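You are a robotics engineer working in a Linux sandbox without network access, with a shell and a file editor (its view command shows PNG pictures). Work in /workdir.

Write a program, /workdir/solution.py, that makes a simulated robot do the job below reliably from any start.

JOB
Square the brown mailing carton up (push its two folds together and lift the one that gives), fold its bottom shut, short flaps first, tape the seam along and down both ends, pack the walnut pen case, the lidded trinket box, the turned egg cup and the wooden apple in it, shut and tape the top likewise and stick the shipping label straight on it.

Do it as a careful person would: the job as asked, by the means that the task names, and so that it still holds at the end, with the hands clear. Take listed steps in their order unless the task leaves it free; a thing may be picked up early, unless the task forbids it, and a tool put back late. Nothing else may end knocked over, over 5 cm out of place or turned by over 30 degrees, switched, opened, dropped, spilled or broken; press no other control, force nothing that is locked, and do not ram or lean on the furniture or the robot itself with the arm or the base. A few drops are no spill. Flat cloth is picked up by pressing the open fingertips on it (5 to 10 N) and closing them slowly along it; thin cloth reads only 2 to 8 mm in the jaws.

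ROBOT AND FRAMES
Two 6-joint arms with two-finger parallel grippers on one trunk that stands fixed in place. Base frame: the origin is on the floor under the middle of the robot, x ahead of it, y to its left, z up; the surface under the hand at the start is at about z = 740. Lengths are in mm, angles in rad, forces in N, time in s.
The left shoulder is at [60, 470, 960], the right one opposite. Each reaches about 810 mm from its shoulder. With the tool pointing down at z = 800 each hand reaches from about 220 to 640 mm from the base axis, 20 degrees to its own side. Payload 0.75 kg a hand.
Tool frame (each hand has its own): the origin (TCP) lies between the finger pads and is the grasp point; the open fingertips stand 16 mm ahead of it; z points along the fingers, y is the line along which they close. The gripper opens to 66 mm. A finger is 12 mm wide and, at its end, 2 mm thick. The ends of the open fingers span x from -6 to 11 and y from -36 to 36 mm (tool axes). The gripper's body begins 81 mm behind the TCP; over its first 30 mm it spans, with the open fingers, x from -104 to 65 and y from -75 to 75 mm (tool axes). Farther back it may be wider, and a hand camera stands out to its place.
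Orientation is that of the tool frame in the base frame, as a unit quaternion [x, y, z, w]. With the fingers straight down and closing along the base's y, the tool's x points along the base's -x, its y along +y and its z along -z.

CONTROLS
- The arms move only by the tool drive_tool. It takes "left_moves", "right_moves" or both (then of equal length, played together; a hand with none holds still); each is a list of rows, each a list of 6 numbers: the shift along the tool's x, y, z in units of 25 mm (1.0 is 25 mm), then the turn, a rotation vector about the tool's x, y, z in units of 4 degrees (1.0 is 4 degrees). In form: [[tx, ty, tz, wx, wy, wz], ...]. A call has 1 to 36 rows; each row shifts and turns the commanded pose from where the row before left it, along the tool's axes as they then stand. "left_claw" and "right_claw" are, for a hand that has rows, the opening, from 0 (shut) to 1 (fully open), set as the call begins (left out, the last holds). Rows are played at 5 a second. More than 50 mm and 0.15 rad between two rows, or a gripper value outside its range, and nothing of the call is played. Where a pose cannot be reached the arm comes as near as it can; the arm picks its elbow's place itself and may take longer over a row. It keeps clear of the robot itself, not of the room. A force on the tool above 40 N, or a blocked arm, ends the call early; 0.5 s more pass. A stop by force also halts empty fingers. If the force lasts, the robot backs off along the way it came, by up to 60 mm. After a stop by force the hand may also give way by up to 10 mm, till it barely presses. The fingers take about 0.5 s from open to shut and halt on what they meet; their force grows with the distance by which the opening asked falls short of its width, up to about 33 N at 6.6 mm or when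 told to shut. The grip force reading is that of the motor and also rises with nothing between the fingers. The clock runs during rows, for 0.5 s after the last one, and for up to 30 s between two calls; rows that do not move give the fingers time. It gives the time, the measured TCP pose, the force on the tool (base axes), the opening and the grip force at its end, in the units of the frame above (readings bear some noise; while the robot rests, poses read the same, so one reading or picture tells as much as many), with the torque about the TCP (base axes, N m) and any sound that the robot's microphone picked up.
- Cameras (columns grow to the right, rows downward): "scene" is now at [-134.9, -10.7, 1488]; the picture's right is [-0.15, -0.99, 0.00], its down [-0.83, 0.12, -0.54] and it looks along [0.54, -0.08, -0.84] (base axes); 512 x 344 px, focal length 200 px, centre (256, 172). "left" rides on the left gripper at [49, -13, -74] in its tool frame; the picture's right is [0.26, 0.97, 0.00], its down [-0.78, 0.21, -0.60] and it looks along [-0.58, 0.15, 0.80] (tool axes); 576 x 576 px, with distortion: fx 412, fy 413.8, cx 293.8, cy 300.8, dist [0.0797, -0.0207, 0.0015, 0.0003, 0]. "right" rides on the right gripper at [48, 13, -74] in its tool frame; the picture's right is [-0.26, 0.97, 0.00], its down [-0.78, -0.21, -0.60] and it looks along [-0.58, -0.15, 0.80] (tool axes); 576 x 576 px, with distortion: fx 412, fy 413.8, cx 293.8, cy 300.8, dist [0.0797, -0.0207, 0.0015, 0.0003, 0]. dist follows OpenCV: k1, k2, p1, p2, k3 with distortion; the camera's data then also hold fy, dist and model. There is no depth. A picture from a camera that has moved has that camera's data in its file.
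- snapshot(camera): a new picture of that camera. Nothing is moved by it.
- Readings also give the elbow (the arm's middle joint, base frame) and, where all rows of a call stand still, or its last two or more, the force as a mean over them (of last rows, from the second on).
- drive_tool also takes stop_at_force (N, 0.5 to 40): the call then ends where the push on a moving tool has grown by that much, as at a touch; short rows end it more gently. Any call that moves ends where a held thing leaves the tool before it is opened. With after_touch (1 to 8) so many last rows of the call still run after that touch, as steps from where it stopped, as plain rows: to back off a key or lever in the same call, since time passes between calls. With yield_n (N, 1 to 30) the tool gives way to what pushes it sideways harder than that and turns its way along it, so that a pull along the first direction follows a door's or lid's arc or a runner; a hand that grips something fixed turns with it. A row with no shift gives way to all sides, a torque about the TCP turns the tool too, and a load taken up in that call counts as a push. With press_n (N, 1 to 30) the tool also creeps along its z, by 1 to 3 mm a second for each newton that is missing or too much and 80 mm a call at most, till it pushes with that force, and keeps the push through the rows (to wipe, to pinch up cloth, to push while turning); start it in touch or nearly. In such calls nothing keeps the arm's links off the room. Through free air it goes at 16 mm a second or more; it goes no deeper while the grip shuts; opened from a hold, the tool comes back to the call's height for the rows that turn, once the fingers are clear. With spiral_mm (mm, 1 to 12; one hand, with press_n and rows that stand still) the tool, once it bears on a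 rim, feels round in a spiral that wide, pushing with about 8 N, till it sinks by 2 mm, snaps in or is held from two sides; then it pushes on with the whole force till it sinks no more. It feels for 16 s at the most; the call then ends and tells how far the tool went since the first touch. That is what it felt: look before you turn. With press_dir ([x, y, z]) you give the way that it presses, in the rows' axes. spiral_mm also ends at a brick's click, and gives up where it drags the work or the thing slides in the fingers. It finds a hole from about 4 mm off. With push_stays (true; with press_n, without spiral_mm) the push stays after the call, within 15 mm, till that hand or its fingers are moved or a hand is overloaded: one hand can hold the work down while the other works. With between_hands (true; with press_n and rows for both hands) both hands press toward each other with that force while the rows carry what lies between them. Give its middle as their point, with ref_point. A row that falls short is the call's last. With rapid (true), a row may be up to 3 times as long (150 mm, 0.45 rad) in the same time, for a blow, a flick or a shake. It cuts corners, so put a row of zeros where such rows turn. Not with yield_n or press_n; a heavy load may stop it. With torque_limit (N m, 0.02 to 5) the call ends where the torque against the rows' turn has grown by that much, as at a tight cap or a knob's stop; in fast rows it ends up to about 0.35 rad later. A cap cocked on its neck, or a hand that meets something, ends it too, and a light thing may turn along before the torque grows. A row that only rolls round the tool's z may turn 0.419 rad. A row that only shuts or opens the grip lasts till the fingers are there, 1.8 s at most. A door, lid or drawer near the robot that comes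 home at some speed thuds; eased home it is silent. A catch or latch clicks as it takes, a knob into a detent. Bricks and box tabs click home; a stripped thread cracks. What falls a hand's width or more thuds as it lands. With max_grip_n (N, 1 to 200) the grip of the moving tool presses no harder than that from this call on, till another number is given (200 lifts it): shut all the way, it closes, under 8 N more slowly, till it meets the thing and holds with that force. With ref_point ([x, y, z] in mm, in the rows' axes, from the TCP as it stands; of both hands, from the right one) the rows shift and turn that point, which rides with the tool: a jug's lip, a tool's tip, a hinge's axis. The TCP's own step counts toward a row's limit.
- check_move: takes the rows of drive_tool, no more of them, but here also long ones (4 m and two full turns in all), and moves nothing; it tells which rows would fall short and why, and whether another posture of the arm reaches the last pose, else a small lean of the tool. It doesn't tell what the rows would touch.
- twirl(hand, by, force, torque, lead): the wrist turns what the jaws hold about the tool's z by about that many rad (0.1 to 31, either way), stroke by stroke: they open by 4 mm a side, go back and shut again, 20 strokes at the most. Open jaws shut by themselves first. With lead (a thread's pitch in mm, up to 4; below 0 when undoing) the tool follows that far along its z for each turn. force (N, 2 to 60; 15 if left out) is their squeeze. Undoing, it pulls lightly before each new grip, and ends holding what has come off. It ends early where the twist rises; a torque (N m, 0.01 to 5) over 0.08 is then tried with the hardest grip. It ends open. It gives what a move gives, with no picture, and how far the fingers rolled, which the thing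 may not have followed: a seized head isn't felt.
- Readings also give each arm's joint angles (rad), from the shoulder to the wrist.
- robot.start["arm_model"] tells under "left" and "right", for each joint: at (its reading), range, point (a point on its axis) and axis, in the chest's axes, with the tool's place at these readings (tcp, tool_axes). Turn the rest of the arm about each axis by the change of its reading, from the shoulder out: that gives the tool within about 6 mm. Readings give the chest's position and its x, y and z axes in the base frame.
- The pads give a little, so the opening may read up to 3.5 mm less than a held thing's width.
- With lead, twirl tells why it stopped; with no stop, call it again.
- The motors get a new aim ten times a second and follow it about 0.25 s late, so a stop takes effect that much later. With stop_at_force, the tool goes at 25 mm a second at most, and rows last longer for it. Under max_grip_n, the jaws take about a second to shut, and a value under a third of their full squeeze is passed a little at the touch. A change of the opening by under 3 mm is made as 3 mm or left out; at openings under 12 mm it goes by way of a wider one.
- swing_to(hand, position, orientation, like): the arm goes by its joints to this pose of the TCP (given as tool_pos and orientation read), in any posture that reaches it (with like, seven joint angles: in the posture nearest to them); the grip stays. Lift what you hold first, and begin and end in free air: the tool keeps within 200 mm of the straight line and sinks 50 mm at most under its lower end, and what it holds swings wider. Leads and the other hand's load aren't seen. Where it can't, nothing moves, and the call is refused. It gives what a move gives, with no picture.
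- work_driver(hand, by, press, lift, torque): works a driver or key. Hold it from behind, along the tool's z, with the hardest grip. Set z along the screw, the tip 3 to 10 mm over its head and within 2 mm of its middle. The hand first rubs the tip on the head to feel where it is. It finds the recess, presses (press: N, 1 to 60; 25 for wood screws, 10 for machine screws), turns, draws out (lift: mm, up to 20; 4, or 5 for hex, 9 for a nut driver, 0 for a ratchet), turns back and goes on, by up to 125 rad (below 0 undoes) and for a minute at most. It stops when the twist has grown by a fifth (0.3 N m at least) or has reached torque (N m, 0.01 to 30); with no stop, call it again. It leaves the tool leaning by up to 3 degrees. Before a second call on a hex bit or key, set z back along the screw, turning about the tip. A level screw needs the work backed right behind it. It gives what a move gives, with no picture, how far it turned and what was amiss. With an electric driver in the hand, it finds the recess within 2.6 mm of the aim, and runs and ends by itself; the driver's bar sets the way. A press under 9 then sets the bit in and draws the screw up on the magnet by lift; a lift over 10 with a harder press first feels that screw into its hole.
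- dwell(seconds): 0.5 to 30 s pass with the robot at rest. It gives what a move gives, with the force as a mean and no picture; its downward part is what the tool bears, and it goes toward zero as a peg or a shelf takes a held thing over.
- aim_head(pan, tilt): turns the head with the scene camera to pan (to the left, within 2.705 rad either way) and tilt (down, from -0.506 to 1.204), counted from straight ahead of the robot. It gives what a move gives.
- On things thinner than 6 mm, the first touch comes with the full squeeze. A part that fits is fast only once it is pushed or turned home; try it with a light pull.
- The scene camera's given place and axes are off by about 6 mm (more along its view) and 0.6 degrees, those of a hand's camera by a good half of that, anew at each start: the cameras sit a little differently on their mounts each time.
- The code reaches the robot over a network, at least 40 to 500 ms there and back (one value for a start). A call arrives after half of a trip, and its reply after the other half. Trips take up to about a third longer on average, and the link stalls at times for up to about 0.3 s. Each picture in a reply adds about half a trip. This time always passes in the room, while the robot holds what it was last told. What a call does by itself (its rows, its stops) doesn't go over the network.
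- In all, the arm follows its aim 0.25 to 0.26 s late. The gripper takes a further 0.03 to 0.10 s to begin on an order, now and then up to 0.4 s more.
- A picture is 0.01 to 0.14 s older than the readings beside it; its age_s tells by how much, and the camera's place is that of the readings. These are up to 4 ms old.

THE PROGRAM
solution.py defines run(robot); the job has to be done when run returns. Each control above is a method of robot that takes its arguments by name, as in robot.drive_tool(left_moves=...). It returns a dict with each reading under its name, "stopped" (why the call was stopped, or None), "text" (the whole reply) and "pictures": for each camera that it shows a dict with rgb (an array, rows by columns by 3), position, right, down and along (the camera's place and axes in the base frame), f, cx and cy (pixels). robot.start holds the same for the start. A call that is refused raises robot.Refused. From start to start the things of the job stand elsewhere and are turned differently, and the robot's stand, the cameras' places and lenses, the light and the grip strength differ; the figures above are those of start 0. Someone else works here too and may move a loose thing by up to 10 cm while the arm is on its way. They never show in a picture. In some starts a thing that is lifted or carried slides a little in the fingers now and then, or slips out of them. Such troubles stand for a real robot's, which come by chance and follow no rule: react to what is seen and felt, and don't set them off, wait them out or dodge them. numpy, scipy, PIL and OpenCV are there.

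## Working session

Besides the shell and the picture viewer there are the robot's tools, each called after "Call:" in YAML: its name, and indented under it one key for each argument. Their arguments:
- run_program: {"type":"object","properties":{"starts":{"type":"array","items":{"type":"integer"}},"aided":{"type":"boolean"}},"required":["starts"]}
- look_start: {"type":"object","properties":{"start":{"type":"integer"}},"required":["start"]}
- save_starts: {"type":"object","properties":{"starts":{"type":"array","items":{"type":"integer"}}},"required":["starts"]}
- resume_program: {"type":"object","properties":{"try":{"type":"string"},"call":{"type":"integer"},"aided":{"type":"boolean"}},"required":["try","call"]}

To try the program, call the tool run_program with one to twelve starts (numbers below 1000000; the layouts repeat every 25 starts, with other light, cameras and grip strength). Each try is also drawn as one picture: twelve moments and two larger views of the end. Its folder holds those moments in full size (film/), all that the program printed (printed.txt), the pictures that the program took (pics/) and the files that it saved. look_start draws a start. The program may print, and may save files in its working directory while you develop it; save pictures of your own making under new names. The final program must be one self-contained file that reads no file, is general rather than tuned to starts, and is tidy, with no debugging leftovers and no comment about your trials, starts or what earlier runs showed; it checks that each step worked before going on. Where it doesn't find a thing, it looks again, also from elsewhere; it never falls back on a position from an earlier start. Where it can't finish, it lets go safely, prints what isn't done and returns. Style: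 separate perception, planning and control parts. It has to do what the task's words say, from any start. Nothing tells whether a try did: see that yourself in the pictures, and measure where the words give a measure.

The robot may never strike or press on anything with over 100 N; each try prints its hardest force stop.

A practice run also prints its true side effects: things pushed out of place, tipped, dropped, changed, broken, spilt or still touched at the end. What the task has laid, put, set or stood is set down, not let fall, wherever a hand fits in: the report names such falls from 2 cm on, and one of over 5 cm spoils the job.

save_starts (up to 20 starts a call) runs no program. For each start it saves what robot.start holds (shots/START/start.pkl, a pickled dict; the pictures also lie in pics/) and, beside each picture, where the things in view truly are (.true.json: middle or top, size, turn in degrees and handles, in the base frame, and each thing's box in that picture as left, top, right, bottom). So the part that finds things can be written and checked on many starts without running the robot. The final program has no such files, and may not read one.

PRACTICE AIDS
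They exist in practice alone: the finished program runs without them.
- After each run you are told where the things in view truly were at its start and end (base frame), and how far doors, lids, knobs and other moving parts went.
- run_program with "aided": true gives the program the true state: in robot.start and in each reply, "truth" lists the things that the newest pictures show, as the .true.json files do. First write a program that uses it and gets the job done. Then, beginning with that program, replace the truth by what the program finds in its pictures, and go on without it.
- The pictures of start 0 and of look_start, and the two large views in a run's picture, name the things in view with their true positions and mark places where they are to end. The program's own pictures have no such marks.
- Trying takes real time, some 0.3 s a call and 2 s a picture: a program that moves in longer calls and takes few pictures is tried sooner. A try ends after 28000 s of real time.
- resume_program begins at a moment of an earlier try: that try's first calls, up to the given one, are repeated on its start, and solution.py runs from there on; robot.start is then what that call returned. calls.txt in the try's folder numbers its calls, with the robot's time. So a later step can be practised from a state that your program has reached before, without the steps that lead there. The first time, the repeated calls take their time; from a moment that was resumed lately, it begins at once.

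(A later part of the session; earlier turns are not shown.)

```bash
cd /workdir && cat src/50_control.py
```

```text
# ======================================================================================
# Control
# ======================================================================================

MOST_GIVE = 53.0    # with the tool farther from its command, the robot takes the arm for blocked


class Hand:
    """What one arm has been told, and what it has read."""

    def __init__(self, name):
        self.name, self.arm = name, Arm(name)
        self.motor = self.read = self.force = self.gap = None
        self.sent = None             # the commanded pose, as the robot counts it
        self.goal = None             # the joint angles wanted, as motor readings
        self.sense = np.zeros(6)     # the way each joint moved last
        self.trim = np.zeros(6)      # correction learnt at the present goal
        self.push = np.zeros(3)      # force that the tool is to exert
        self.point = np.zeros(3)     # where on the tool it does so
        self.load = None             # weight (N) of what it carries, and its place on the tool
        self.held = None             # the name of the thing that it holds, and its pose on the tool

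    @property
    def q(self):
        return self.goal + self.arm.offsets

    @property
    def aim(self):
        return self.arm.tool(self.q)

    @property
    def pose(self):
        return self.arm.tool(self.motor + self.arm.offsets)

    @property
    def carried(self):
        return THINGS[self.held[0]].blocks_at(self.held[1]) if self.held else []

    def balls(self, carried=()):
        return arm_balls(self.arm, self.motor + self.arm.offsets, hand_balls(self.gap, carried))

    def restart(self):
        """Takes the measured pose for the commanded one, as the robot does after a stop."""
        self.sent, self.goal = self.read, self.motor.copy()
        self.sense, self.trim, self.push = np.zeros(6), np.zeros(6), np.zeros(3)

    @property
    def lag(self):
        return self.aim(self.point) - self.pose(self.point)

    def lean_in(self, sideways, upright, press=None):
        """Adds the push that makes up for the tool's lag, up to the given forces. Along press,
        if that is given, the push is just that."""
        free = np.eye(3) if press is None else np.eye(3) - np.outer(unit(press), unit(press))
        values, ways = np.linalg.eigh(self.arm.stiffness(self.q, self.aim(self.point)))
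        stiffness = ways * np.minimum(values, 0.8) @ ways.T
        push = free @ (self.push + 0.8 * stiffness @ free @ self.lag)
        push[:2] *= min(1, sideways / (np.linalg.norm(push[:2]) + 1e-9))
        push[2] = np.clip(push[2], -upright, upright)
        self.push = push if press is None else push + press

    def row(self, q, push=None):
        """The row that leads to true joint angles q, ahead of friction, push and load."""
        goal = q - self.arm.offsets
        step = goal - self.goal
        self.sense = np.clip(self.sense + step / (0.15 * DEG), -1, 1)
        self.trim *= np.exp(-np.abs(step) / (6 * DEG))
        self.goal, tool = goal, self.arm.tool(q)
        if push is not None:
            self.push = np.array(push, float)
        torques = self.arm.torques(q, self.push, tool(self.point))
        if self.load is not None:
            torques += self.arm.torques(q, Z * self.load[0], tool(self.load[1]))
        give = torques / JOINT_STIFFNESS
        give *= MOST_GIVE / max(tool.apart(self.arm.tool(q + give))[0], MOST_GIVE)
        command = goal + self.trim - self.arm.friction_lag(q, self.sense) + give
        target = self.arm.tool(np.clip(command, *(JOINT_RANGE + [0.01, -0.01]).T))
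        distance, angle = self.sent.apart(target)
        target = self.sent.toward(target, min(1, 49 / max(distance, 1e-6), 0.147 / max(angle, 1e-6)))
        change, self.sent = self.sent.inverse() @ target, target
        return [*map(float, change.p / 25), *map(float, turn_vector(change.R) / (4 * DEG))]


class Body:
    """Moves the arms along true poses. Raises Failed where the robot stops them."""

    def __init__(self, robot):
        self.robot, self.sounds = robot, ""
        self.hands = {name: Hand(name) for name in HANDS}
        self.left, self.right = self.hands["left"], self.hands["right"]
        self.take(robot.start)
        for hand in self.hands.values():
            hand.restart()

    def take(self, reply):
        self.reply = reply
        self.sounds += reply.get("heard") or ""
        for name, hand in self.hands.items():
            hand.read = Pose(reply[f"{name}_tool_pos"],
                             Rotation.from_quat(reply[f"{name}_orientation"]).as_matrix())
            rough = np.delete(np.array(reply[f"{name}_joint angles"], float), 2)
            fine = hand.arm.joints(hand.read, rough)
            agree = fine is not None and np.max(np.abs(fine - rough)) < 0.008
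            hand.motor = fine if agree else rough
            hand.force = np.array(reply[f"{name}_force"], float)
            hand.gap = reply[f"{name}_finger_gap"]

    def follow(self, paths, claws=None, pushes=None, **options):
        """Plays joint paths ({hand: one set of angles a row}) together. pushes gives, for a
        hand, the force to exert at each row."""
        count = max(len(path) for path in paths.values())
        for first in range(0, count, 36):
            call = dict(options)
            for hand, path in paths.items():
                force = (pushes or {}).get(hand, [None])
                call[f"{hand.name}_moves"] = [
                    hand.row(path[min(k, len(path) - 1)], force[min(k, len(force) - 1)])
                    for k in range(first, min(first + 36, count))]
                if claws and hand in claws:
                    call[f"{hand.name}_claw"] = float(np.clip(claws[hand] / FULL_GAP, 0, 1))
            self.take(self.robot.drive_tool(**call))
            if self.reply["stopped"]:
                for hand in paths:
                    hand.restart()
                raise Failed(f"the move was stopped ({self.reply['stopped']})")
            if "out of reach" in self.reply["text"]:
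                for hand in paths:    # so that the commanded pose is known again
                    hand.restart()
                    self.swing(hand, hand.q)
                raise Failed("a move fell short")

    def travel(self, hand, corners, speed=170.0, gap=None):
        """Goes through sets of joint angles. Rows can't lead through a straight wrist, so that
        stretch is made by the joints."""
        legs = [[corners[0]]]
        for a, b in zip(corners, corners[1:]):
            if a[4] * b[4] < 0:
                before, after = np.clip((a[4] + np.sign(a[4]) * np.array([-0.2, 0.2])) / (a[4] - b[4]), 0, 1)
                legs[-1].append(a + (b - a) * before)
                legs.append([a + (b - a) * after])
            legs[-1].append(b)
        for leg in legs:
            if leg is not legs[0]:
                self.swing(hand, leg[0])
            self.follow({hand: joint_path(hand.arm, leg, speed)}, None if gap is None else {hand: gap})

    def swing(self, hand, q):
        goal = q - hand.arm.offsets
        target = hand.arm.tool(goal)
        self.take(self.robot.swing_to(
            hand=hand.name, position=target.p.tolist(), like=np.insert(goal, 2, 0.0).tolist(),
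            orientation=Rotation.from_matrix(target.R).as_quat().tolist()))
        sense = np.sign(goal - hand.goal)
        hand.restart()
        if self.reply["stopped"] or np.max(np.abs(hand.motor - goal)) > 0.2:
            raise Failed(f"the {hand.name} arm did not swing through")
        hand.sent, hand.goal, hand.sense = target, goal, sense

    def move(self, goals, speed=120.0, pushes=None, rows=1, **options):
        """Moves hands straight to poses ({hand: pose, or a list of poses}), together."""
        ways = {hand: [hand.aim] + (way if isinstance(way, list) else [way])
                for hand, way in goals.items()}
        paths = straight_paths({hand: (hand.arm, hand.q, way) for hand, way in ways.items()}, speed, rows)
        ramps = {hand: np.linspace(hand.push, force, len(paths[hand]) + 1)[1:]
                 for hand, force in (pushes or {}).items()}
        self.follow(paths, pushes=ramps, **options)

    def press(self, pushes, rows=3):
        """Changes the forces that hands exert ({hand: force}) where they stand."""
        self.move({hand: hand.aim for hand in pushes}, pushes=pushes, rows=rows)

    def bear_down(self, hand, force):
        """Presses down with a hand that nearly touches, till it reads that much more force."""
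        free = hand.force[2]
        for _ in range(7):
            missing = force - (hand.force[2] - free)
            if missing < 0.25 * force:
                return
            self.press({hand: hand.push - missing * Z})
        raise Failed("the fingers find nothing to press on")

    def trace(self, goals, step=9.0, most=(12, 12), extra=1, gaps=None, press=None):
        """As move, but step by step, pushing as hard as it takes to stay on the way, within
        most (sideways and upright, N), and with the force press if that is given. extra more
        steps are spent at the end. gaps gives a hand's openings along the way."""
        ways = {hand: (hand.arm, hand.q, [hand.aim] + (way if isinstance(way, list) else [way]))
                for hand, way in goals.items()}
        paths = straight_paths(ways, step / (2 * ROW_TIME), spin=0.06)
        count = len(next(iter(paths.values())))
        for k in range(0, count + 2 * extra, 2):
            for hand in goals:
                hand.lean_in(*most, press)
            claws = {hand: np.interp((k + 2) / count, np.linspace(0, 1, len(each)), each)
                     for hand, each in (gaps or {}).items()}
            self.follow({hand: path[k:k + 2] or path[-1:] for hand, path in paths.items()}, claws)

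    def settle(self, *hands, within=1.2):
        """Corrects the command until the free-moving hands read where they should be."""
        for _ in range(4):
            off = [hand for hand in hands if np.any(np.array(hand.pose.apart(hand.aim))
                                                    > [within, 0.6 * within * DEG])]
            if not off:
                return
            for hand in off:
                miss = hand.goal - hand.motor
                clear = np.abs(miss) > 0.08 * DEG
                gain = np.where(miss * hand.sense < 0, 0.4, 0.8) * clear    # less where a joint turns back
                hand.sense = np.where(clear, np.sign(miss), hand.sense)
                hand.trim = np.clip(hand.trim + gain * miss, -3 * DEG, 3 * DEG)
            self.follow({hand: [hand.q] for hand in off})

    def claw(self, gap, *hands):
        self.follow({hand: [hand.q] * 4 for hand in hands}, dict.fromkeys(hands, gap))

    def wait(self, seconds):
        self.take(self.robot.dwell(seconds=seconds))

    def aim_head(self, pan, tilt):
        self.take(self.robot.aim_head(pan=pan, tilt=tilt))


class Eyes:
    """Takes pictures, corrected for what is known of each camera, with the robot masked out."""

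    def __init__(self, body):
        self.body, self.gains, self.head_error = body, {}, Pose()

    def view(self, hand=None):
        """A view from a hand's camera, or from the head's."""
        name = hand.name if hand else "scene"
        picture = self.body.robot.snapshot(camera=name)["pictures"][name]
        view = View(picture, hand and hand.name, hand and hand.motor.copy(), self.gains.get(name, 1.0))
        if hand:
            motor = hand.arm.joints(view.pose @ CAMERA_MOUNT[name].inverse(), hand.motor)
            if motor is not None and np.max(np.abs(motor - hand.motor)) < 0.03:
                view.motor = motor
            view.pose = camera_pose(hand.arm, view.motor)
            view.hide_fingers(view.pose @ hand.arm.mount.inverse(), hand.gap)
        else:
            view.pose = view.pose @ self.head_error
        for other in self.body.hands.values():
            if other is not hand:
                view.hide(other.balls())
        return view
```

```bash
cd /workdir && cat src/64_carton.py src/60_cell.py
```

```text
# ======================================================================================
# The job: working on the carton
# ======================================================================================


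def slide(cell, goal):
    """Turns the flat carton as goal is turned, or else shifts it there, with two fingertips on it."""
    body = cell.body
    cell.park()
    start = cell.track(slack=24).place
    by = wrap(goal.yaw - start.yaw)
    goal = swung(start, by) if abs(by) > 5 * DEG else Pose(goal.p, start.R)
    way = cell.planner().sliding(start, goal)
    hand = cell.begin(way)
    body.move({hand: way[1]}, 40)
    body.bear_down(hand, 10)
    body.trace({hand: way[2]}, 14, (14, 9), extra=2, press=hand.push)
    body.press({hand: -2 * Z})
    body.move({hand: way[2].backed(60)}, 60, pushes={hand: 0 * Z})
    cell.carton = lying_carton(goal, FLAT_LEAN)


def track_lean(cell):
    """Tracks the lying carton, however far it is opened, and returns its lean in degrees."""
    cell.park()
    shapes = [lying_carton(cell.carton.place, lean * DEG) for lean in (2, 15, 30, 45, 60, 75, 90, 105)]
    return cell.track(slack=30, shapes=shapes).lean / DEG


def open_out(cell, force):
    """Pushes the carton's folds together with force and lifts the right one till the short walls
    stand at 78 degrees. Returns with both hands on it."""
    body, left, right = cell.body, cell.left, cell.right
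    for look in (True, False):
        place, first = cell.carton.place, min(cell.carton.lean / DEG, 77)
        stop, lift = cell.planner().squaring(cell.carton.place, cell.carton.lean / DEG)
        cell.begin(stop)
        cell.begin(lift)
        if look:
            cell.track(left, right)
    along = place.R[:, 0]

    def raise_fold(leans, push, speed):
        leans = [lean for lean in leans if lean > first - 1]
        if leans:
            diagonal = unit(place.R @ (LONG * X + SHORT * ry(-leans[-1] * DEG)[:, 0]))
            body.move({left: [stop_pose(place, lean) for lean in leans], right: [fold_pose(place, lean) for lean in leans]},
                      speed, rows=4, pushes={left: max(push - 3, 0.8 * push) * along - 8 * Z, right: -push * diagonal})

    body.move({left: stop_pose(place, first, 8, 15), right: lift[1].shifted(14 * Z)})
    body.move({left: stop_pose(place, first, 8), right: lift[1].shifted(2 * Z)}, 40)
    body.move({left: stop[1], right: lift[1].shifted(-5 * along)}, 20)
    body.settle(right, within=0.6)
    body.press({left: -8 * Z}, 4)
    for leans, push in (([2], 6), ([2], 13), ([7], 13)):
        raise_fold(leans, push, 20)
    before = right.pose.p
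    for leans, push in (([7], force), ([10, 14], 16), ([18, 22, 26, 30], 8)):
        raise_fold(leans, push, 15)
    if first < 8 and not 8 < (before - right.pose.p) @ along < 45:
        raise_fold([22, 14, 7, 2], 8, 30)
        body.press({left: 0 * Z, right: 0 * Z}, 5)
        body.move({left: [stop_pose(place, first, 8), stop[0]], right: [lift[1], lift[0]]}, 60)
        return False
    raise_fold([35, 40, 45, 50], 5, 40)
    raise_fold([57, 64, 71, 78], 3, 40)
    return True


def overfold(cell, last):
    """Goes on from open_out: rolls the right fingers on top of the fold, folds the carton on to
    the lean last (degrees) and lets it spring back."""
    body, left, right, place = cell.body, cell.left, cell.right, cell.carton.place

    def inward(lean, force):
        return {right: -force * place.R @ ry(-lean * DEG)[:, 0]}

    def arc(start, end, count):
        return [fold_pose(place, lean, np.interp(lean, [107, 142], [55, 62])) for lean in np.linspace(start, end, count)]

    body.move({right: [fold_pose(place, 76, over) for over in (-10, 10, 30, 50)]}, 100, pushes=inward(55, 4))
    body.move({right: arc(79, 79, 1)}, 20, rows=4, pushes=inward(76, 16))
    body.move({right: arc(81, 87, 3)}, 30, pushes=inward(84, 16))
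    body.press({left: 0 * Z})
    body.move({left: [left.aim.shifted(10 * Z - 8 * place.R[:, 0]), left.aim.backed(170)]})
    body.move({right: arc(89, 95, 3)}, 40, pushes=inward(87, 12))
    body.move({right: arc(98, 106, 3)}, 40, pushes=inward(89, 4))
    body.move({right: arc(107, last, 7)}, 40, pushes={right: 0 * Z})
    body.wait(8)
    body.move({right: arc(last, 100, 6) + [fold_pose(place, lean, over).shifted(up * Z) for lean, over, up
                                           in ((90, 45, 4), (75, 35, 12), (70, 35, 70))]}, 40)
    cell.carton = lying_carton(place @ Pose([-20, 0, 0]), SQUARE)


def square_up(cell):
    """Opens the flat carton out and folds it so far over that it springs back to square."""
    lean, fold_to = track_lean(cell), 142
    for force in (24, 28, 32, 32):
        if lean < 85 and open_out(cell, force):
            overfold(cell, fold_to)
            lean = track_lean(cell)
            fold_to = min(fold_to + (91 - lean) * (lean > 60), 158)
    if abs(lean - 90) > 10:
        raise Failed("the carton doesn't come square")


def stand_up(cell):
    """Stands the lying carton at the place of work, its near end up."""
    body, hand = cell.body, cell.right
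    cell.park()
    way = cell.planner().standing_up(cell.track())
    cell.begin(way)
    body.move({hand: way[1:3]}, 80)
    body.settle(hand)
    body.claw(0, hand)
    if not 0.5 < hand.gap < 9:
        raise Failed("the fingers missed the carton's wall")
    body.move({hand: way[3]}, 60)
    body.move({hand: way[4:-3]})
    body.move({hand: way[-3].shifted(2 * Z)}, 40)
    body.settle(hand)
    body.claw(44, hand)
    cell.carton = way.detail
    body.move({hand: way[-2:]}, 80)
    cell.park()
    cell.track()


def tip_over(cell):
    """Lays the standing carton on its side, its open end toward the robot."""
    body = cell.body
    cell.park()
    ways = {cell.begin(way): way for way in cell.planner().tipping(cell.track())}

    def squeeze(index):
        return {hand: -7 * way.detail[index] for hand, way in ways.items()}

    body.move({hand: way[1].shifted(5 * way.detail[0]) for hand, way in ways.items()}, 60)
    body.settle(*ways)
    body.move({hand: way[1] for hand, way in ways.items()}, 20, rows=8, pushes=squeeze(0))
    body.move({hand: way[2] for hand, way in ways.items()}, 50)
    body.move({hand: way[3:-2] for hand, way in ways.items()}, 70, pushes=squeeze(-1))
    body.move({hand: way[-2] for hand, way in ways.items()}, 30)
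    body.move({hand: way[-2].shifted(3 * way.detail[-1]) for hand, way in ways.items()}, 20, rows=6,
              pushes=dict.fromkeys(ways, 0 * Z))
    cell.carton = cell.carton.placed(TIPPED).over().resting()
    body.move({hand: way[-1] for hand, way in ways.items()}, 60)
    cell.park()
    cell.track()


def spread_flaps(cell):
    """Bends both long flaps out, so that the gripper fits into the carton."""
    body = cell.body
    cell.park()
    ways = {cell.begin(way): way for way in cell.planner().spreading(cell.track(flaps=[0, 2]))}
    body.move({hand: way[1] for hand, way in ways.items()}, 60)
    body.settle(*ways)
    body.trace({hand: way[2:] for hand, way in ways.items()}, most=(6, 10))
    body.move({hand: [way[8], way[6], way[5], way[5].shifted(50 * Z)] for hand, way in ways.items()}, 60,
              pushes=dict.fromkeys(ways, 0 * Z))
    cell.carton = cell.carton.folded(SPREAD)
    cell.park()
    if cell.track(flaps=[0, 2]).flaps[0, ::2].max() > -45 * DEG:
        raise Failed("the flaps don't stay spread")


def raise_flaps(cell):
    """Brings the spread flaps upright again."""
    body = cell.body
    cell.park()
    ways = {cell.begin(way): way for way in cell.planner().raising(cell.track(flaps=[0, 2]))}
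    body.move({hand: way[1] for hand, way in ways.items()}, 60)
    body.settle(*ways)
    body.claw(0, *ways)
    if not all(0.5 < hand.gap < 9 for hand in ways):
        raise Failed("the fingers missed a flap")
    body.trace({hand: way[2:] for hand, way in ways.items()}, most=(6, 8))
    body.move({hand: way[-3] for hand, way in ways.items()}, 60, pushes=dict.fromkeys(ways, 0 * Z))
    body.claw(30, *ways)
    body.move({hand: hand.aim.backed(60) for hand in ways})
    cell.carton = cell.carton.folded(np.array([-9, 0, -9, 0]))
    cell.park()
    if cell.track(flaps=[0, 2]).flaps[0, ::2].min() < -28 * DEG:
        raise Failed("the flaps don't stay up")


def fold_flaps(cell):
    """Folds the short flaps in, and the long ones so far over them that they keep them down."""
    body, left, right = cell.body, cell.left, cell.right
    cell.park()
    carton = cell.track(flaps=[0, 2])
    shut, spread = cell.planner().folding_short(carton)
    cell.begin(spread)
    cell.begin(shut)
    body.trace({left: shut.poses, right: spread.poses})
    body.trace({right: [tip_at(carton.pose([0, -22, z]), spread[-1].R) for z in (47, 34)]}, 5)
    body.move({left: [left.aim.backed(25), left.aim.backed(100)]}, pushes={left: 0 * Z})
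    cell.carton.flaps[0, 1::2] = 98 * DEG

    pinch = cell.planner().pinching_long(cell.track())
    cell.begin(pinch)
    body.move({left: pinch[1]}, 60)
    body.settle(left)
    body.claw(0, left)
    if not 0.5 < left.gap < 9:
        raise Failed("the fingers missed the long flap")
    body.trace({left: pinch[2:-2]}, most=(6, 8))
    body.move({right: right.aim.shifted(110 * Z)}, pushes={right: 0 * Z})
    cell.carton.flaps[0, 1:] = np.array([88, 62, 88]) * DEG

    push = cell.planner().pushing_long(cell.track())
    cell.begin(push)
    body.trace({right: push[1:], left: [left.aim] * len(push[1:])}, 8, (12, 9))
    body.move({left: pinch[-2]}, 60, pushes={left: 0 * Z})
    body.claw(16, left)
    body.move({left: pinch[-1]}, 60)
    body.move({right: push[-2:3:-1] + [push[4].backed(110)]}, pushes={right: 0 * Z})
    cell.carton = cell.carton.folded(np.array([50, 88, 38, 88]))
    cell.park(right)

    press = cell.planner().pressing_long(cell.track())
    cell.begin(press)
    body.trace({left: press[1:]}, 9, (8, 10))
    body.move({left: press[-2:1:-1] + [press[2].backed(50)]}, pushes={left: 0 * Z})
    cell.carton = cell.carton.folded(np.array([50, 88, 48, 88]))


def hold_shut(cell):
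    """Presses both long flaps down with the left hand, and leaves it there."""
    body, hand = cell.body, cell.left
    way = cell.planner().holding_shut(cell.track())
    cell.begin(way)
    body.move({hand: way[1]}, 50)
    body.trace({hand: way[2:]}, 7, (6, 16), extra=2, gaps={hand: [66, 50, 38, 34]})
    if (hand.pose.p - way[-1].p)[2] > 7:
        raise Failed("the flaps don't go down")
    cell.carton = Carton(cell.carton.pose, SQUARE, cell.carton.flaps).folded(90)


# ======================================================================================
# The job: keeping track of the scene and getting about in it
# ======================================================================================


class Cell:
    """The robot, and what it knows of the table and the things on it."""

    def __init__(self, robot):
        self.body = Body(robot)
        self.eyes = Eyes(self.body)
        self.left, self.right = self.body.left, self.body.right
        self.fixtures, self.table, self.gun_home = STAND + [UNSEEN], None, None
        self.things, self.packed, self.carton = {}, {}, None     # packed: poses in the carton's frame

    def planner(self, without=()):
        return Planner(self.left.arm, self.right.arm, self.fixtures + blocks_of(self.things, without))

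    def carton_blocks(self, carton=None):
        """The carton's blocks, and those of what is in it."""
        carton = carton or self.carton
        if carton is None:
            return []
        return carton.blocks() + [part.placed(carton.pose) for part in blocks_of(self.packed)]

    # ---- getting about

    def other(self, hand):
        return self.left if hand is self.right else self.right

    def go(self, hand, q, gap=None):
        """Takes a hand to joint angles q, clear of everything, and opens it to gap."""
        room = Room([TABLE_TOP] + self.fixtures + blocks_of(self.things) + self.carton_blocks(),
                    self.other(hand).balls(self.other(hand).carried))
        balls = hand_balls(hand.gap if gap is None else gap, hand.carried)
        self.body.travel(hand, plan_route(hand.arm, balls, hand.q, q, room, hand.held), gap=gap)

    def begin(self, way):
        """Takes a hand to the start of its way, and returns that hand."""
        hand = self.body.hands[way.arm.name]
        self.go(hand, way.start, None if hand.held else way.gap)
        return hand

    def alone(self, way):
        """As begin, with the other hand out of the way."""
        self.park(self.other(self.body.hands[way.arm.name]))
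        return self.begin(way)

    def free_hands(self):
        return [hand for hand in (self.left, self.right) if not hand.held and not hand.push.any()]

    def parked(self):
        return [hand for hand in (self.left, self.right) if np.abs(hand.q - PARKED[hand.name]).max() < 0.2]

    def park(self, *hands):
        """Takes the given hands, or both, out of the way, unless they hold or press something."""
        for hand in hands or (self.left, self.right):
            if hand in self.free_hands() and hand not in self.parked():
                self.go(hand, PARKED[hand.name])
                if hand.gap < 45:
                    self.body.claw(FULL_GAP, hand)

    # ---- seeing

    def calibrate(self):
        """Finds the flat carton and measures the cameras and the arms against it."""
        body, eyes, arms = self.body, self.eyes, {name: hand.arm for name, hand in self.body.hands.items()}
        body.follow({hand: joint_path(hand.arm, [hand.q, PARKED[name]]) for name, hand in body.hands.items()},
                    dict.fromkeys(body.hands.values(), FULL_GAP))
        for pan, tilt in ((-0.25, 0.9), (-0.6, 0.9), (0.2, 0.9)):
            body.aim_head(pan, tilt)
            flat = find_on_table(eyes.view(), {"card": list(FLAT_BOXES)}, np.pi, facing=-SQUARE)
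            if flat:
                break
        else:
            raise Failed("the flat carton isn't to be seen")
        outlines, fingertips = [], []
        for name, hand in body.hands.items():
            views, hand.arm.errors = [], np.zeros(12)
            for q in in_turn(hand.q, calibration_postures(hand.arm, flat(FLAT_MIDDLE))):
                self.go(hand, q)
                views.append(eyes.view(hand))
            self.park(hand)
            eyes.gains[name] = colour_gains(views, flat)
            for view in views:
                view.balance(eyes.gains[name])
            outlines += filter(None, [lock_on(view, flat(FLAT_BOXES)) for view in views])
            fingertips.append(Fingertips(views))
        if min(sum(outline.view.hand == name for outline in outlines) for name in HANDS) < 4:
            raise Failed("the hands' cameras don't show the flat carton well")
        flat, misses = calibrate(arms, outlines, fingertips, flat)
        if max(misses[:len(outlines)]) > 2.5:
            raise Failed("the pictures of the flat carton don't agree")
        body.aim_head(-0.25, 0.9)
        eyes.head_error = Pose()
        head = eyes.view()
        eyes.gains["scene"] = colour_gains([head], flat)
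        head.balance(eyes.gains["scene"])
        eyes.head_error = head_error(head, flat)
        self.carton, self.table = lying_carton(flat, FLAT_LEAN), find_table(head)

    def solids(self, without=()):
        """What may hide a thing or be taken for it: the carton and the other things."""
        carton = [] if self.carton is None or "carton" in without else list(self.carton.boxes())
        held = {hand.held[0]: hand.pose @ hand.held[1] for hand in (self.left, self.right) if hand.held}
        return carton + [points for name, pose in {**self.things, **held}.items() if name not in without
                         for solids in placed_looks(THINGS[name].looks, pose).values() for points in solids]

    def sight(self, name, view, anywhere=False):
        """Notes where the view shows a thing, near its known place or anywhere. False if nowhere."""
        thing = THINGS[name]
        pose = find_on_table(view, thing.looks, thing.symmetry, None if anywhere else self.things[name],
                             self.solids([name]))
        if pose:
            self.things[name] = pose
        return bool(pose)

    def seek(self, names):
        """Finds things with the head's camera, and failing that with those of the hands."""
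        head = self.eyes.view()
        missing = [name for name in list(names) if not (name in self.things and self.sight(name, head))]
        if missing:
            self.park()
            head = self.eyes.view()
            missing = [name for name in missing if not self.sight(name, head, True)]
        for x, y in ((420, 130), (600, 0), (600, -250), (400, -550), (330, -200)):
            if missing:
                hand = self.alone(self.planner().viewing([hand.arm for hand in self.free_hands()], on_table(x, y).p, 380,
                                                         [Z - 0.4 * X, Z - X], self.carton_blocks()))
                view = self.eyes.view(hand)
                missing = [name for name in missing if not self.sight(name, view, True)]
        if missing:
            raise Failed(f"the {missing[0]} isn't to be seen")

    def approach(self, name, plan):
        """Takes a hand to the start of the first of the ways that plan() gives for a thing, and
        plans anew by what its camera shows there, or on the way. Returns the hand and the ways, or None."""
        sure = False
        for _ in range(5):
            ways = plan()
            if not ways:
                return None
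            first, before = ways[0], self.things[name]
            if not (sure or faces(first, before(THINGS[name].skin))):
                first = self.planner().viewing([first.arm], before.p, 270, [Z + k * unit(first.arm.shoulder - before.p)
                                               for k in (0.5, 1, 2, 4)], self.carton_blocks())
            hand = self.alone(first)
            if sure:
                return hand, ways
            self.body.settle(hand, within=2.5)
            sure = self.sight(name, self.eyes.view(hand)) and self.things[name].apart(before)[0] < 18
            if not sure:
                self.park(hand)
                self.seek([name])
        raise Failed(f"the {name} isn't where it seems to be")

    def has_slid(self, hand, by):
        """Whether what a hand holds is seen to have shifted by that much anywhere; that is noted."""
        name, before = hand.held
        views = [self.eyes.view(each) for each in (None, self.other(hand))]
        now = fit_held(views, THINGS[name].looks, hand.pose, before, self.solids([name])) or before
        slid = np.abs(now(THINGS[name].skin) - before(THINGS[name].skin)).max() > by
        if slid:
            hand.held = name, now
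        return slid

    def track(self, *hands, flaps=(), slack=16.0, shapes=()):
        """Notes where the head, the parked hands and the given ones see the carton, and the angles of the given
        flaps. It is looked for within slack of where it should be, then farther off and in other shapes."""
        views = [self.eyes.view(hand) for hand in (None, *hands, *self.parked())]
        others = self.solids(["carton"])
        carton = fit_carton(views, self.carton, others, flaps, slack)
        if carton is None:
            guess = find_carton(views[0], [self.carton, *shapes], others)
            carton = guess and fit_carton(views, guess, others, flaps, slack)
        if carton is None:
            raise Failed("the carton isn't as it should be")
        self.carton = carton
        return carton
```

```bash
cd /workdir && cat src/44_poses.py src/70_job.py
```

```text
# ======================================================================================
# Planning: where the tool stands against the things (angles in degrees)
# ======================================================================================

WORK = Pose([366, -75, TABLE], rz(-48 * DEG))                    # where both hands reach the carton
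TIPPED = Pose([390, -130, TABLE], rz(-68 * DEG) @ rx(-SQUARE))   # where it lies while it is turned over
PARKED = {"left": np.array([0.11, -0.22, 1.5, 0.62, 1.78, -1.48]),       # out of the way, watching the carton
          "right": np.array([-0.4, -0.26, 1.53, 0.57, 2.0, -1.85])}
SIGNS = (1, -1)
SPREAD = np.array([-68, 0, -68, 0])                              # the flaps while the carton is packed
UPRIGHT_GRIPS, ALL_GRIPS = (0, 8, 14, 20, 28), (0, 10, 20, 30, 40, 50)    # tilts of the tool

# The places in the carton, from its floor's middle. The gripper only fits in near the middle,
# so the last two items stand on the pen case.
SLOTS = {"pen case": (0, -9, 0), "trinket box": (0, 43, 0), "egg cup": (36, -9, 26), "apple": (-34, -9, 26)}


def open_carton():
    """The carton as it stands to be packed."""
    return Carton(WORK).folded(90).over().placed(WORK).resting()


def slot(carton, name):
    """An item's place in the carton, as a list of goals (cost, pose)."""
    return [(0, carton.pose @ Pose(np.add(SLOTS[name], FLOOR * Z)))]


def tip_at(point, R, x=3.8, y=0.0, z=FINGERTIP):
    """The tool pose with orientation R whose spot (x, y, z) lies at point."""
    return Pose(point - R @ [x, y, z], R)


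def edge_at(point, R, depth, sign=-1):
    """As tip_at, for the fingers' edge that faces sign * x, depth behind the tips."""
    return tip_at(point, R, 3.8 + sign * (4.6 + 0.36 * depth), z=FINGERTIP - depth)


def swung(place, by):
    """The flat carton's place once it has been turned by its right end."""
    return place.turned(by * Z, place(45 * X))


def stop_pose(place, lean, out=2, height=2):
    """The shut fingers on the table, as a stop for the left fold. They tilt away as the wall rises."""
    R = place.R @ ry(-np.interp(lean, [50, 76], [30, 41]) * DEG) @ axes(-Z, -Y)
    return tip_at(place([-LONG / 2 - 1 - out, -36, height]), R, y=-2)


def fold_pose(place, lean, over=None):
    """The open fingers' edges on the right fold, leaning over it by over."""
    over = np.interp(lean, [10, 60, 78], [10, -5, -10]) if over is None else over
    fold = [LONG / 2 + 1 + SHORT * np.cos(lean * DEG), -10, 4.3 + SHORT * np.sin(lean * DEG)]
    return edge_at(place(fold), place.R @ ry((20 - over) * DEG) @ axes(-Z, X), np.interp(lean, [2, 60], [7, 12]))


def tips_on_flap(carton, k, angle, spot, R, face=-1, y=0.0):
    """The fingertips on a flap's outer (face -1) or inner face, at spot (along, from the crease)."""
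    flap = carton.flap(k, 0, angle * DEG)
    normal = face * flap.R[:, 1]
    room = CARD / 2 + 4.6 * abs(normal @ R[:, 0]) + (0 if y else 2 * abs(normal @ R[:, 1]))
    return tip_at(flap([spot[0], 0, spot[1]]) + room * normal, R, y=y)


def flap_stroke(carton, k, along, stages, toward, y=0.0):
    """Poses that fold a flap in by its outer face, from stages (angle, distance from the crease,
    lean of the tool). toward is the way of the tool's x in the crease's frame."""
    return [tips_on_flap(carton, k, angle, (along, distance),
                         carton.hinge(k).R @ rx(lean * DEG) @ axes(-Z, toward), y=y)
            for angle, distance, lean in stages]


def flap_spread(carton, k, angle, along, most):
    """The shut fingers that push a flap out: their edge on its free edge, later their tips on its face."""
    R = carton.hinge(k).R @ rx(np.clip(20 - 0.45 * angle, 20, most) * DEG) @ axes(-Z, Y)
    if angle < -20 - most:
        return tips_on_flap(carton, k, angle, (along, 50), R, 1)
    return edge_at(carton.flap(k, 0, angle * DEG)([along, CARD / 2, FLAP]), R, 21)


def flap_pinch(carton, k, angle, spot, side, sign):
    """The tips on both faces of a flap, coming from its free edge (side 0) or its +x end (90)."""
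    z = ry(side * DEG) @ -Z
    return carton.flap(k, 0, angle * DEG) @ tip_at([spot[0], 0, spot[1]], axes(z, sign * np.cross(Y, z)))


def carry_path(carton, goal, lifts):
    """The carton's poses on its way to goal, its lowest corner lifts above the table meanwhile."""
    corners = carton.placed(Pose()).boxes().reshape(-1, 3)
    between = [carton.pose.toward(goal.pose, share) for share in np.linspace(0, 1, len(lifts))]
    return ([carton.pose] + [pose.shifted(Z * (TABLE + lift - pose(corners)[:, 2].min()))
                             for pose, lift in zip(between, lifts)] + [goal.pose])


def drawn_back(pose, stages, axis):
    """The pose drawn back and leant about its fingertips, for each of stages (distance, lean)."""
    return [pose.backed(back).turned(axis * lean * DEG, pose.backed(back)(FINGERTIP * Z)) for back, lean in stages]


GUN_GRIP = tip_at(np.array([-40, -17, 13]), axes(-Z, X))     # the tool in the gun's frame


def gun_lift(pose, pull, swerve):
    """The lying gun's poses as it is lifted. So that it doesn't twist in the fingers, it is first
    rolled up on edge on its nose, which meanwhile slides nearer by pull and swerves to the right."""
    nose, stages = Pose([150, -62, 0]), ((0, 0, 0), (8, 6, 0), (13, 30, 0.5), (18, 58, 1))
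    raised = [pose @ Pose(np.array([-pull, -swerve, 2]) * share) @ nose
              @ Pose(R=rz(-share * swerve / 190) @ ry(pitch * DEG) @ rx(roll * DEG)) @ nose.inverse()
              for pitch, roll, share in stages]
    return raised + [raised[-1].shifted(55 * Z)]


def roller_pose(carton, x, z, rise):
    """The gun's pose with its roller at (x, 0, z) of the carton, its handle rise above the carton's -x."""
    R = carton.pose.R @ ry(rise * DEG) @ axes(-Y, X)
    return Pose(carton.pose([x, 0, z]) - R @ ROLLER, R)


def label_pinch(pose, side, sign):
    """The tips on the end of the label that hangs over its feeder, coming from that side of it."""
    R = ry(28 * DEG) @ rz(side * DEG) @ axes(X, sign * Y)
    return pose @ tip_at(np.array([-30 - abs(side) / 15, 0, FEEDER_TOP]), R)


def label_descent(pose, side, sign):
    """The tool's poses that bring the label's far end down first, then the rest, to pose."""
    length, R = 80 + abs(side) / 15, ry(25 * DEG) @ rz(side * DEG) @ axes(X, sign * Y)
    return [pose @ tip_at(np.array([50 - length * np.cos(a), 0, 2 + length * np.sin(a)]), R)
            for a in np.linspace(40, 3 + abs(side) / 6, 5) * DEG]


def alike(pose, symmetry):
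    """The poses in which a thing stands just as in this one."""
    return [pose @ Pose(R=rz(a)) for a in np.arange(0, 2 * np.pi - 1e-6, symmetry or 15 * DEG)]


def grips(thing, tilts):
    """(cost, the tool's pose in the thing's frame) for the ways to hold an item, cheapest first."""
    options = [(0.12 * tilt + 0.12 * abs(along) + (sign < 0) * 0.1,
                tip_at(np.array([along, 0, thing.hold]), ry(sign * tilt * DEG) @ axes(-Z, X),
                       z=FINGERTIP - thing.depth))
               for tilt in tilts for sign in SIGNS[:1 + (tilt > 0)]
               for along in ((0, 25, -25) if thing.symmetry else (0,))]
    return sorted(options, key=lambda option: option[0])


# ======================================================================================
# The job: its steps
# ======================================================================================


class Job:
    def __init__(self, robot):
        self.cell = Cell(robot)

    def steps(self):
        cell = self.cell
        return [("look round", self.look_round),
                ("make room", self.make_room),
                ("square the carton up", lambda: square_up(cell)),
                ("stand it bottom up", lambda: stand_up(cell)),
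                ("fold the bottom shut", lambda: fold_flaps(cell)),
                ("tape the bottom", self.tape),
                ("tip the carton over", lambda: tip_over(cell)),
                ("stand it upright", lambda: stand_up(cell)),
                ("spread the flaps", lambda: spread_flaps(cell)),
                *[(f"pack the {name}", lambda name=name: pack(cell, name)) for name in ITEMS],
                ("raise the flaps", lambda: raise_flaps(cell)),
                ("fold the top shut", lambda: fold_flaps(cell)),
                ("tape the top", lambda: self.tape(cell.gun_home)),
                ("stick the label on", lambda: stick_label(cell))]

    def look_round(self):
        cell = self.cell
        cell.calibrate()
        cell.seek(THINGS)
        cell.fixtures, cell.gun_home = STAND + [backdrop(cell.things)], cell.things["tape gun"]

    def make_room(self):
        """Puts aside what stands in the way, slides the carton to where both hands reach it, and
        fetches the items that would be out of reach behind it."""
        cell, unfetched = self.cell, list(ITEMS)
        for _ in range(8):
            cell.park()
            start = cell.track(slack=24).place
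            cell.seek(THINGS)
            places, room, loose = plan_workplace(cell.left.arm, cell.right.arm, cell.fixtures, cell.table, cell.things, start)
            loose += [name for name in ITEMS if name not in loose and intrudes(gun_room(cell), name, cell.things[name])]
            clear(cell, room, loose)
            for place in places:
                slide(cell, place)
            if not places and not loose:
                far = [name for name in unfetched if not cell.planner(ITEMS).packs_from(name, cell.things[name])]
                if not far:
                    return
                unfetched.remove(far[0])
                fetch(cell, far[0], lambda: good_spots(cell, far[0], room), ALL_GRIPS)
        raise Failed("the table doesn't come clear")

    def tape(self, home=None):
        cell = self.cell
        cell.park(cell.right)
        cell.seek(["tape gun"])
        hold_shut(cell)
        pose = take_gun(cell)
        run_tape(cell)
        cell.park(cell.left)
        lay_gun(cell, home or pose)
        check_tape(cell)

    def recover(self):
        """Lets go of everything and takes the hands out of the way, as far as that can be done."""
        cell = self.cell
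        for hand in (cell.right, cell.left):
            for act in (lambda: release(cell, hand), lambda: cell.park(hand)):
                for _ in range(2):
                    if self.attempt("let go", act):
                        break

    def attempt(self, what, act):
        try:
            act()
            return True
        except (Failed, self.cell.body.robot.Refused) as trouble:
            print(f"Trouble with the step '{what}': {trouble}.")
            return False

    def do(self, what, step):
        """Tries a step up to four times. False if it can't be done."""
        for _ in range(4):
            if self.attempt(what, step):
                return True
            self.recover()
        return False


def run(robot):
    job = Job(robot)
    steps = job.steps()
    for index, (what, step) in enumerate(steps):
        if not job.do(what, step):
            print("Not done: " + ", ".join(what for what, _ in steps[index:]) + ".")
            return
    print("The carton is packed, taped and labelled.")
```

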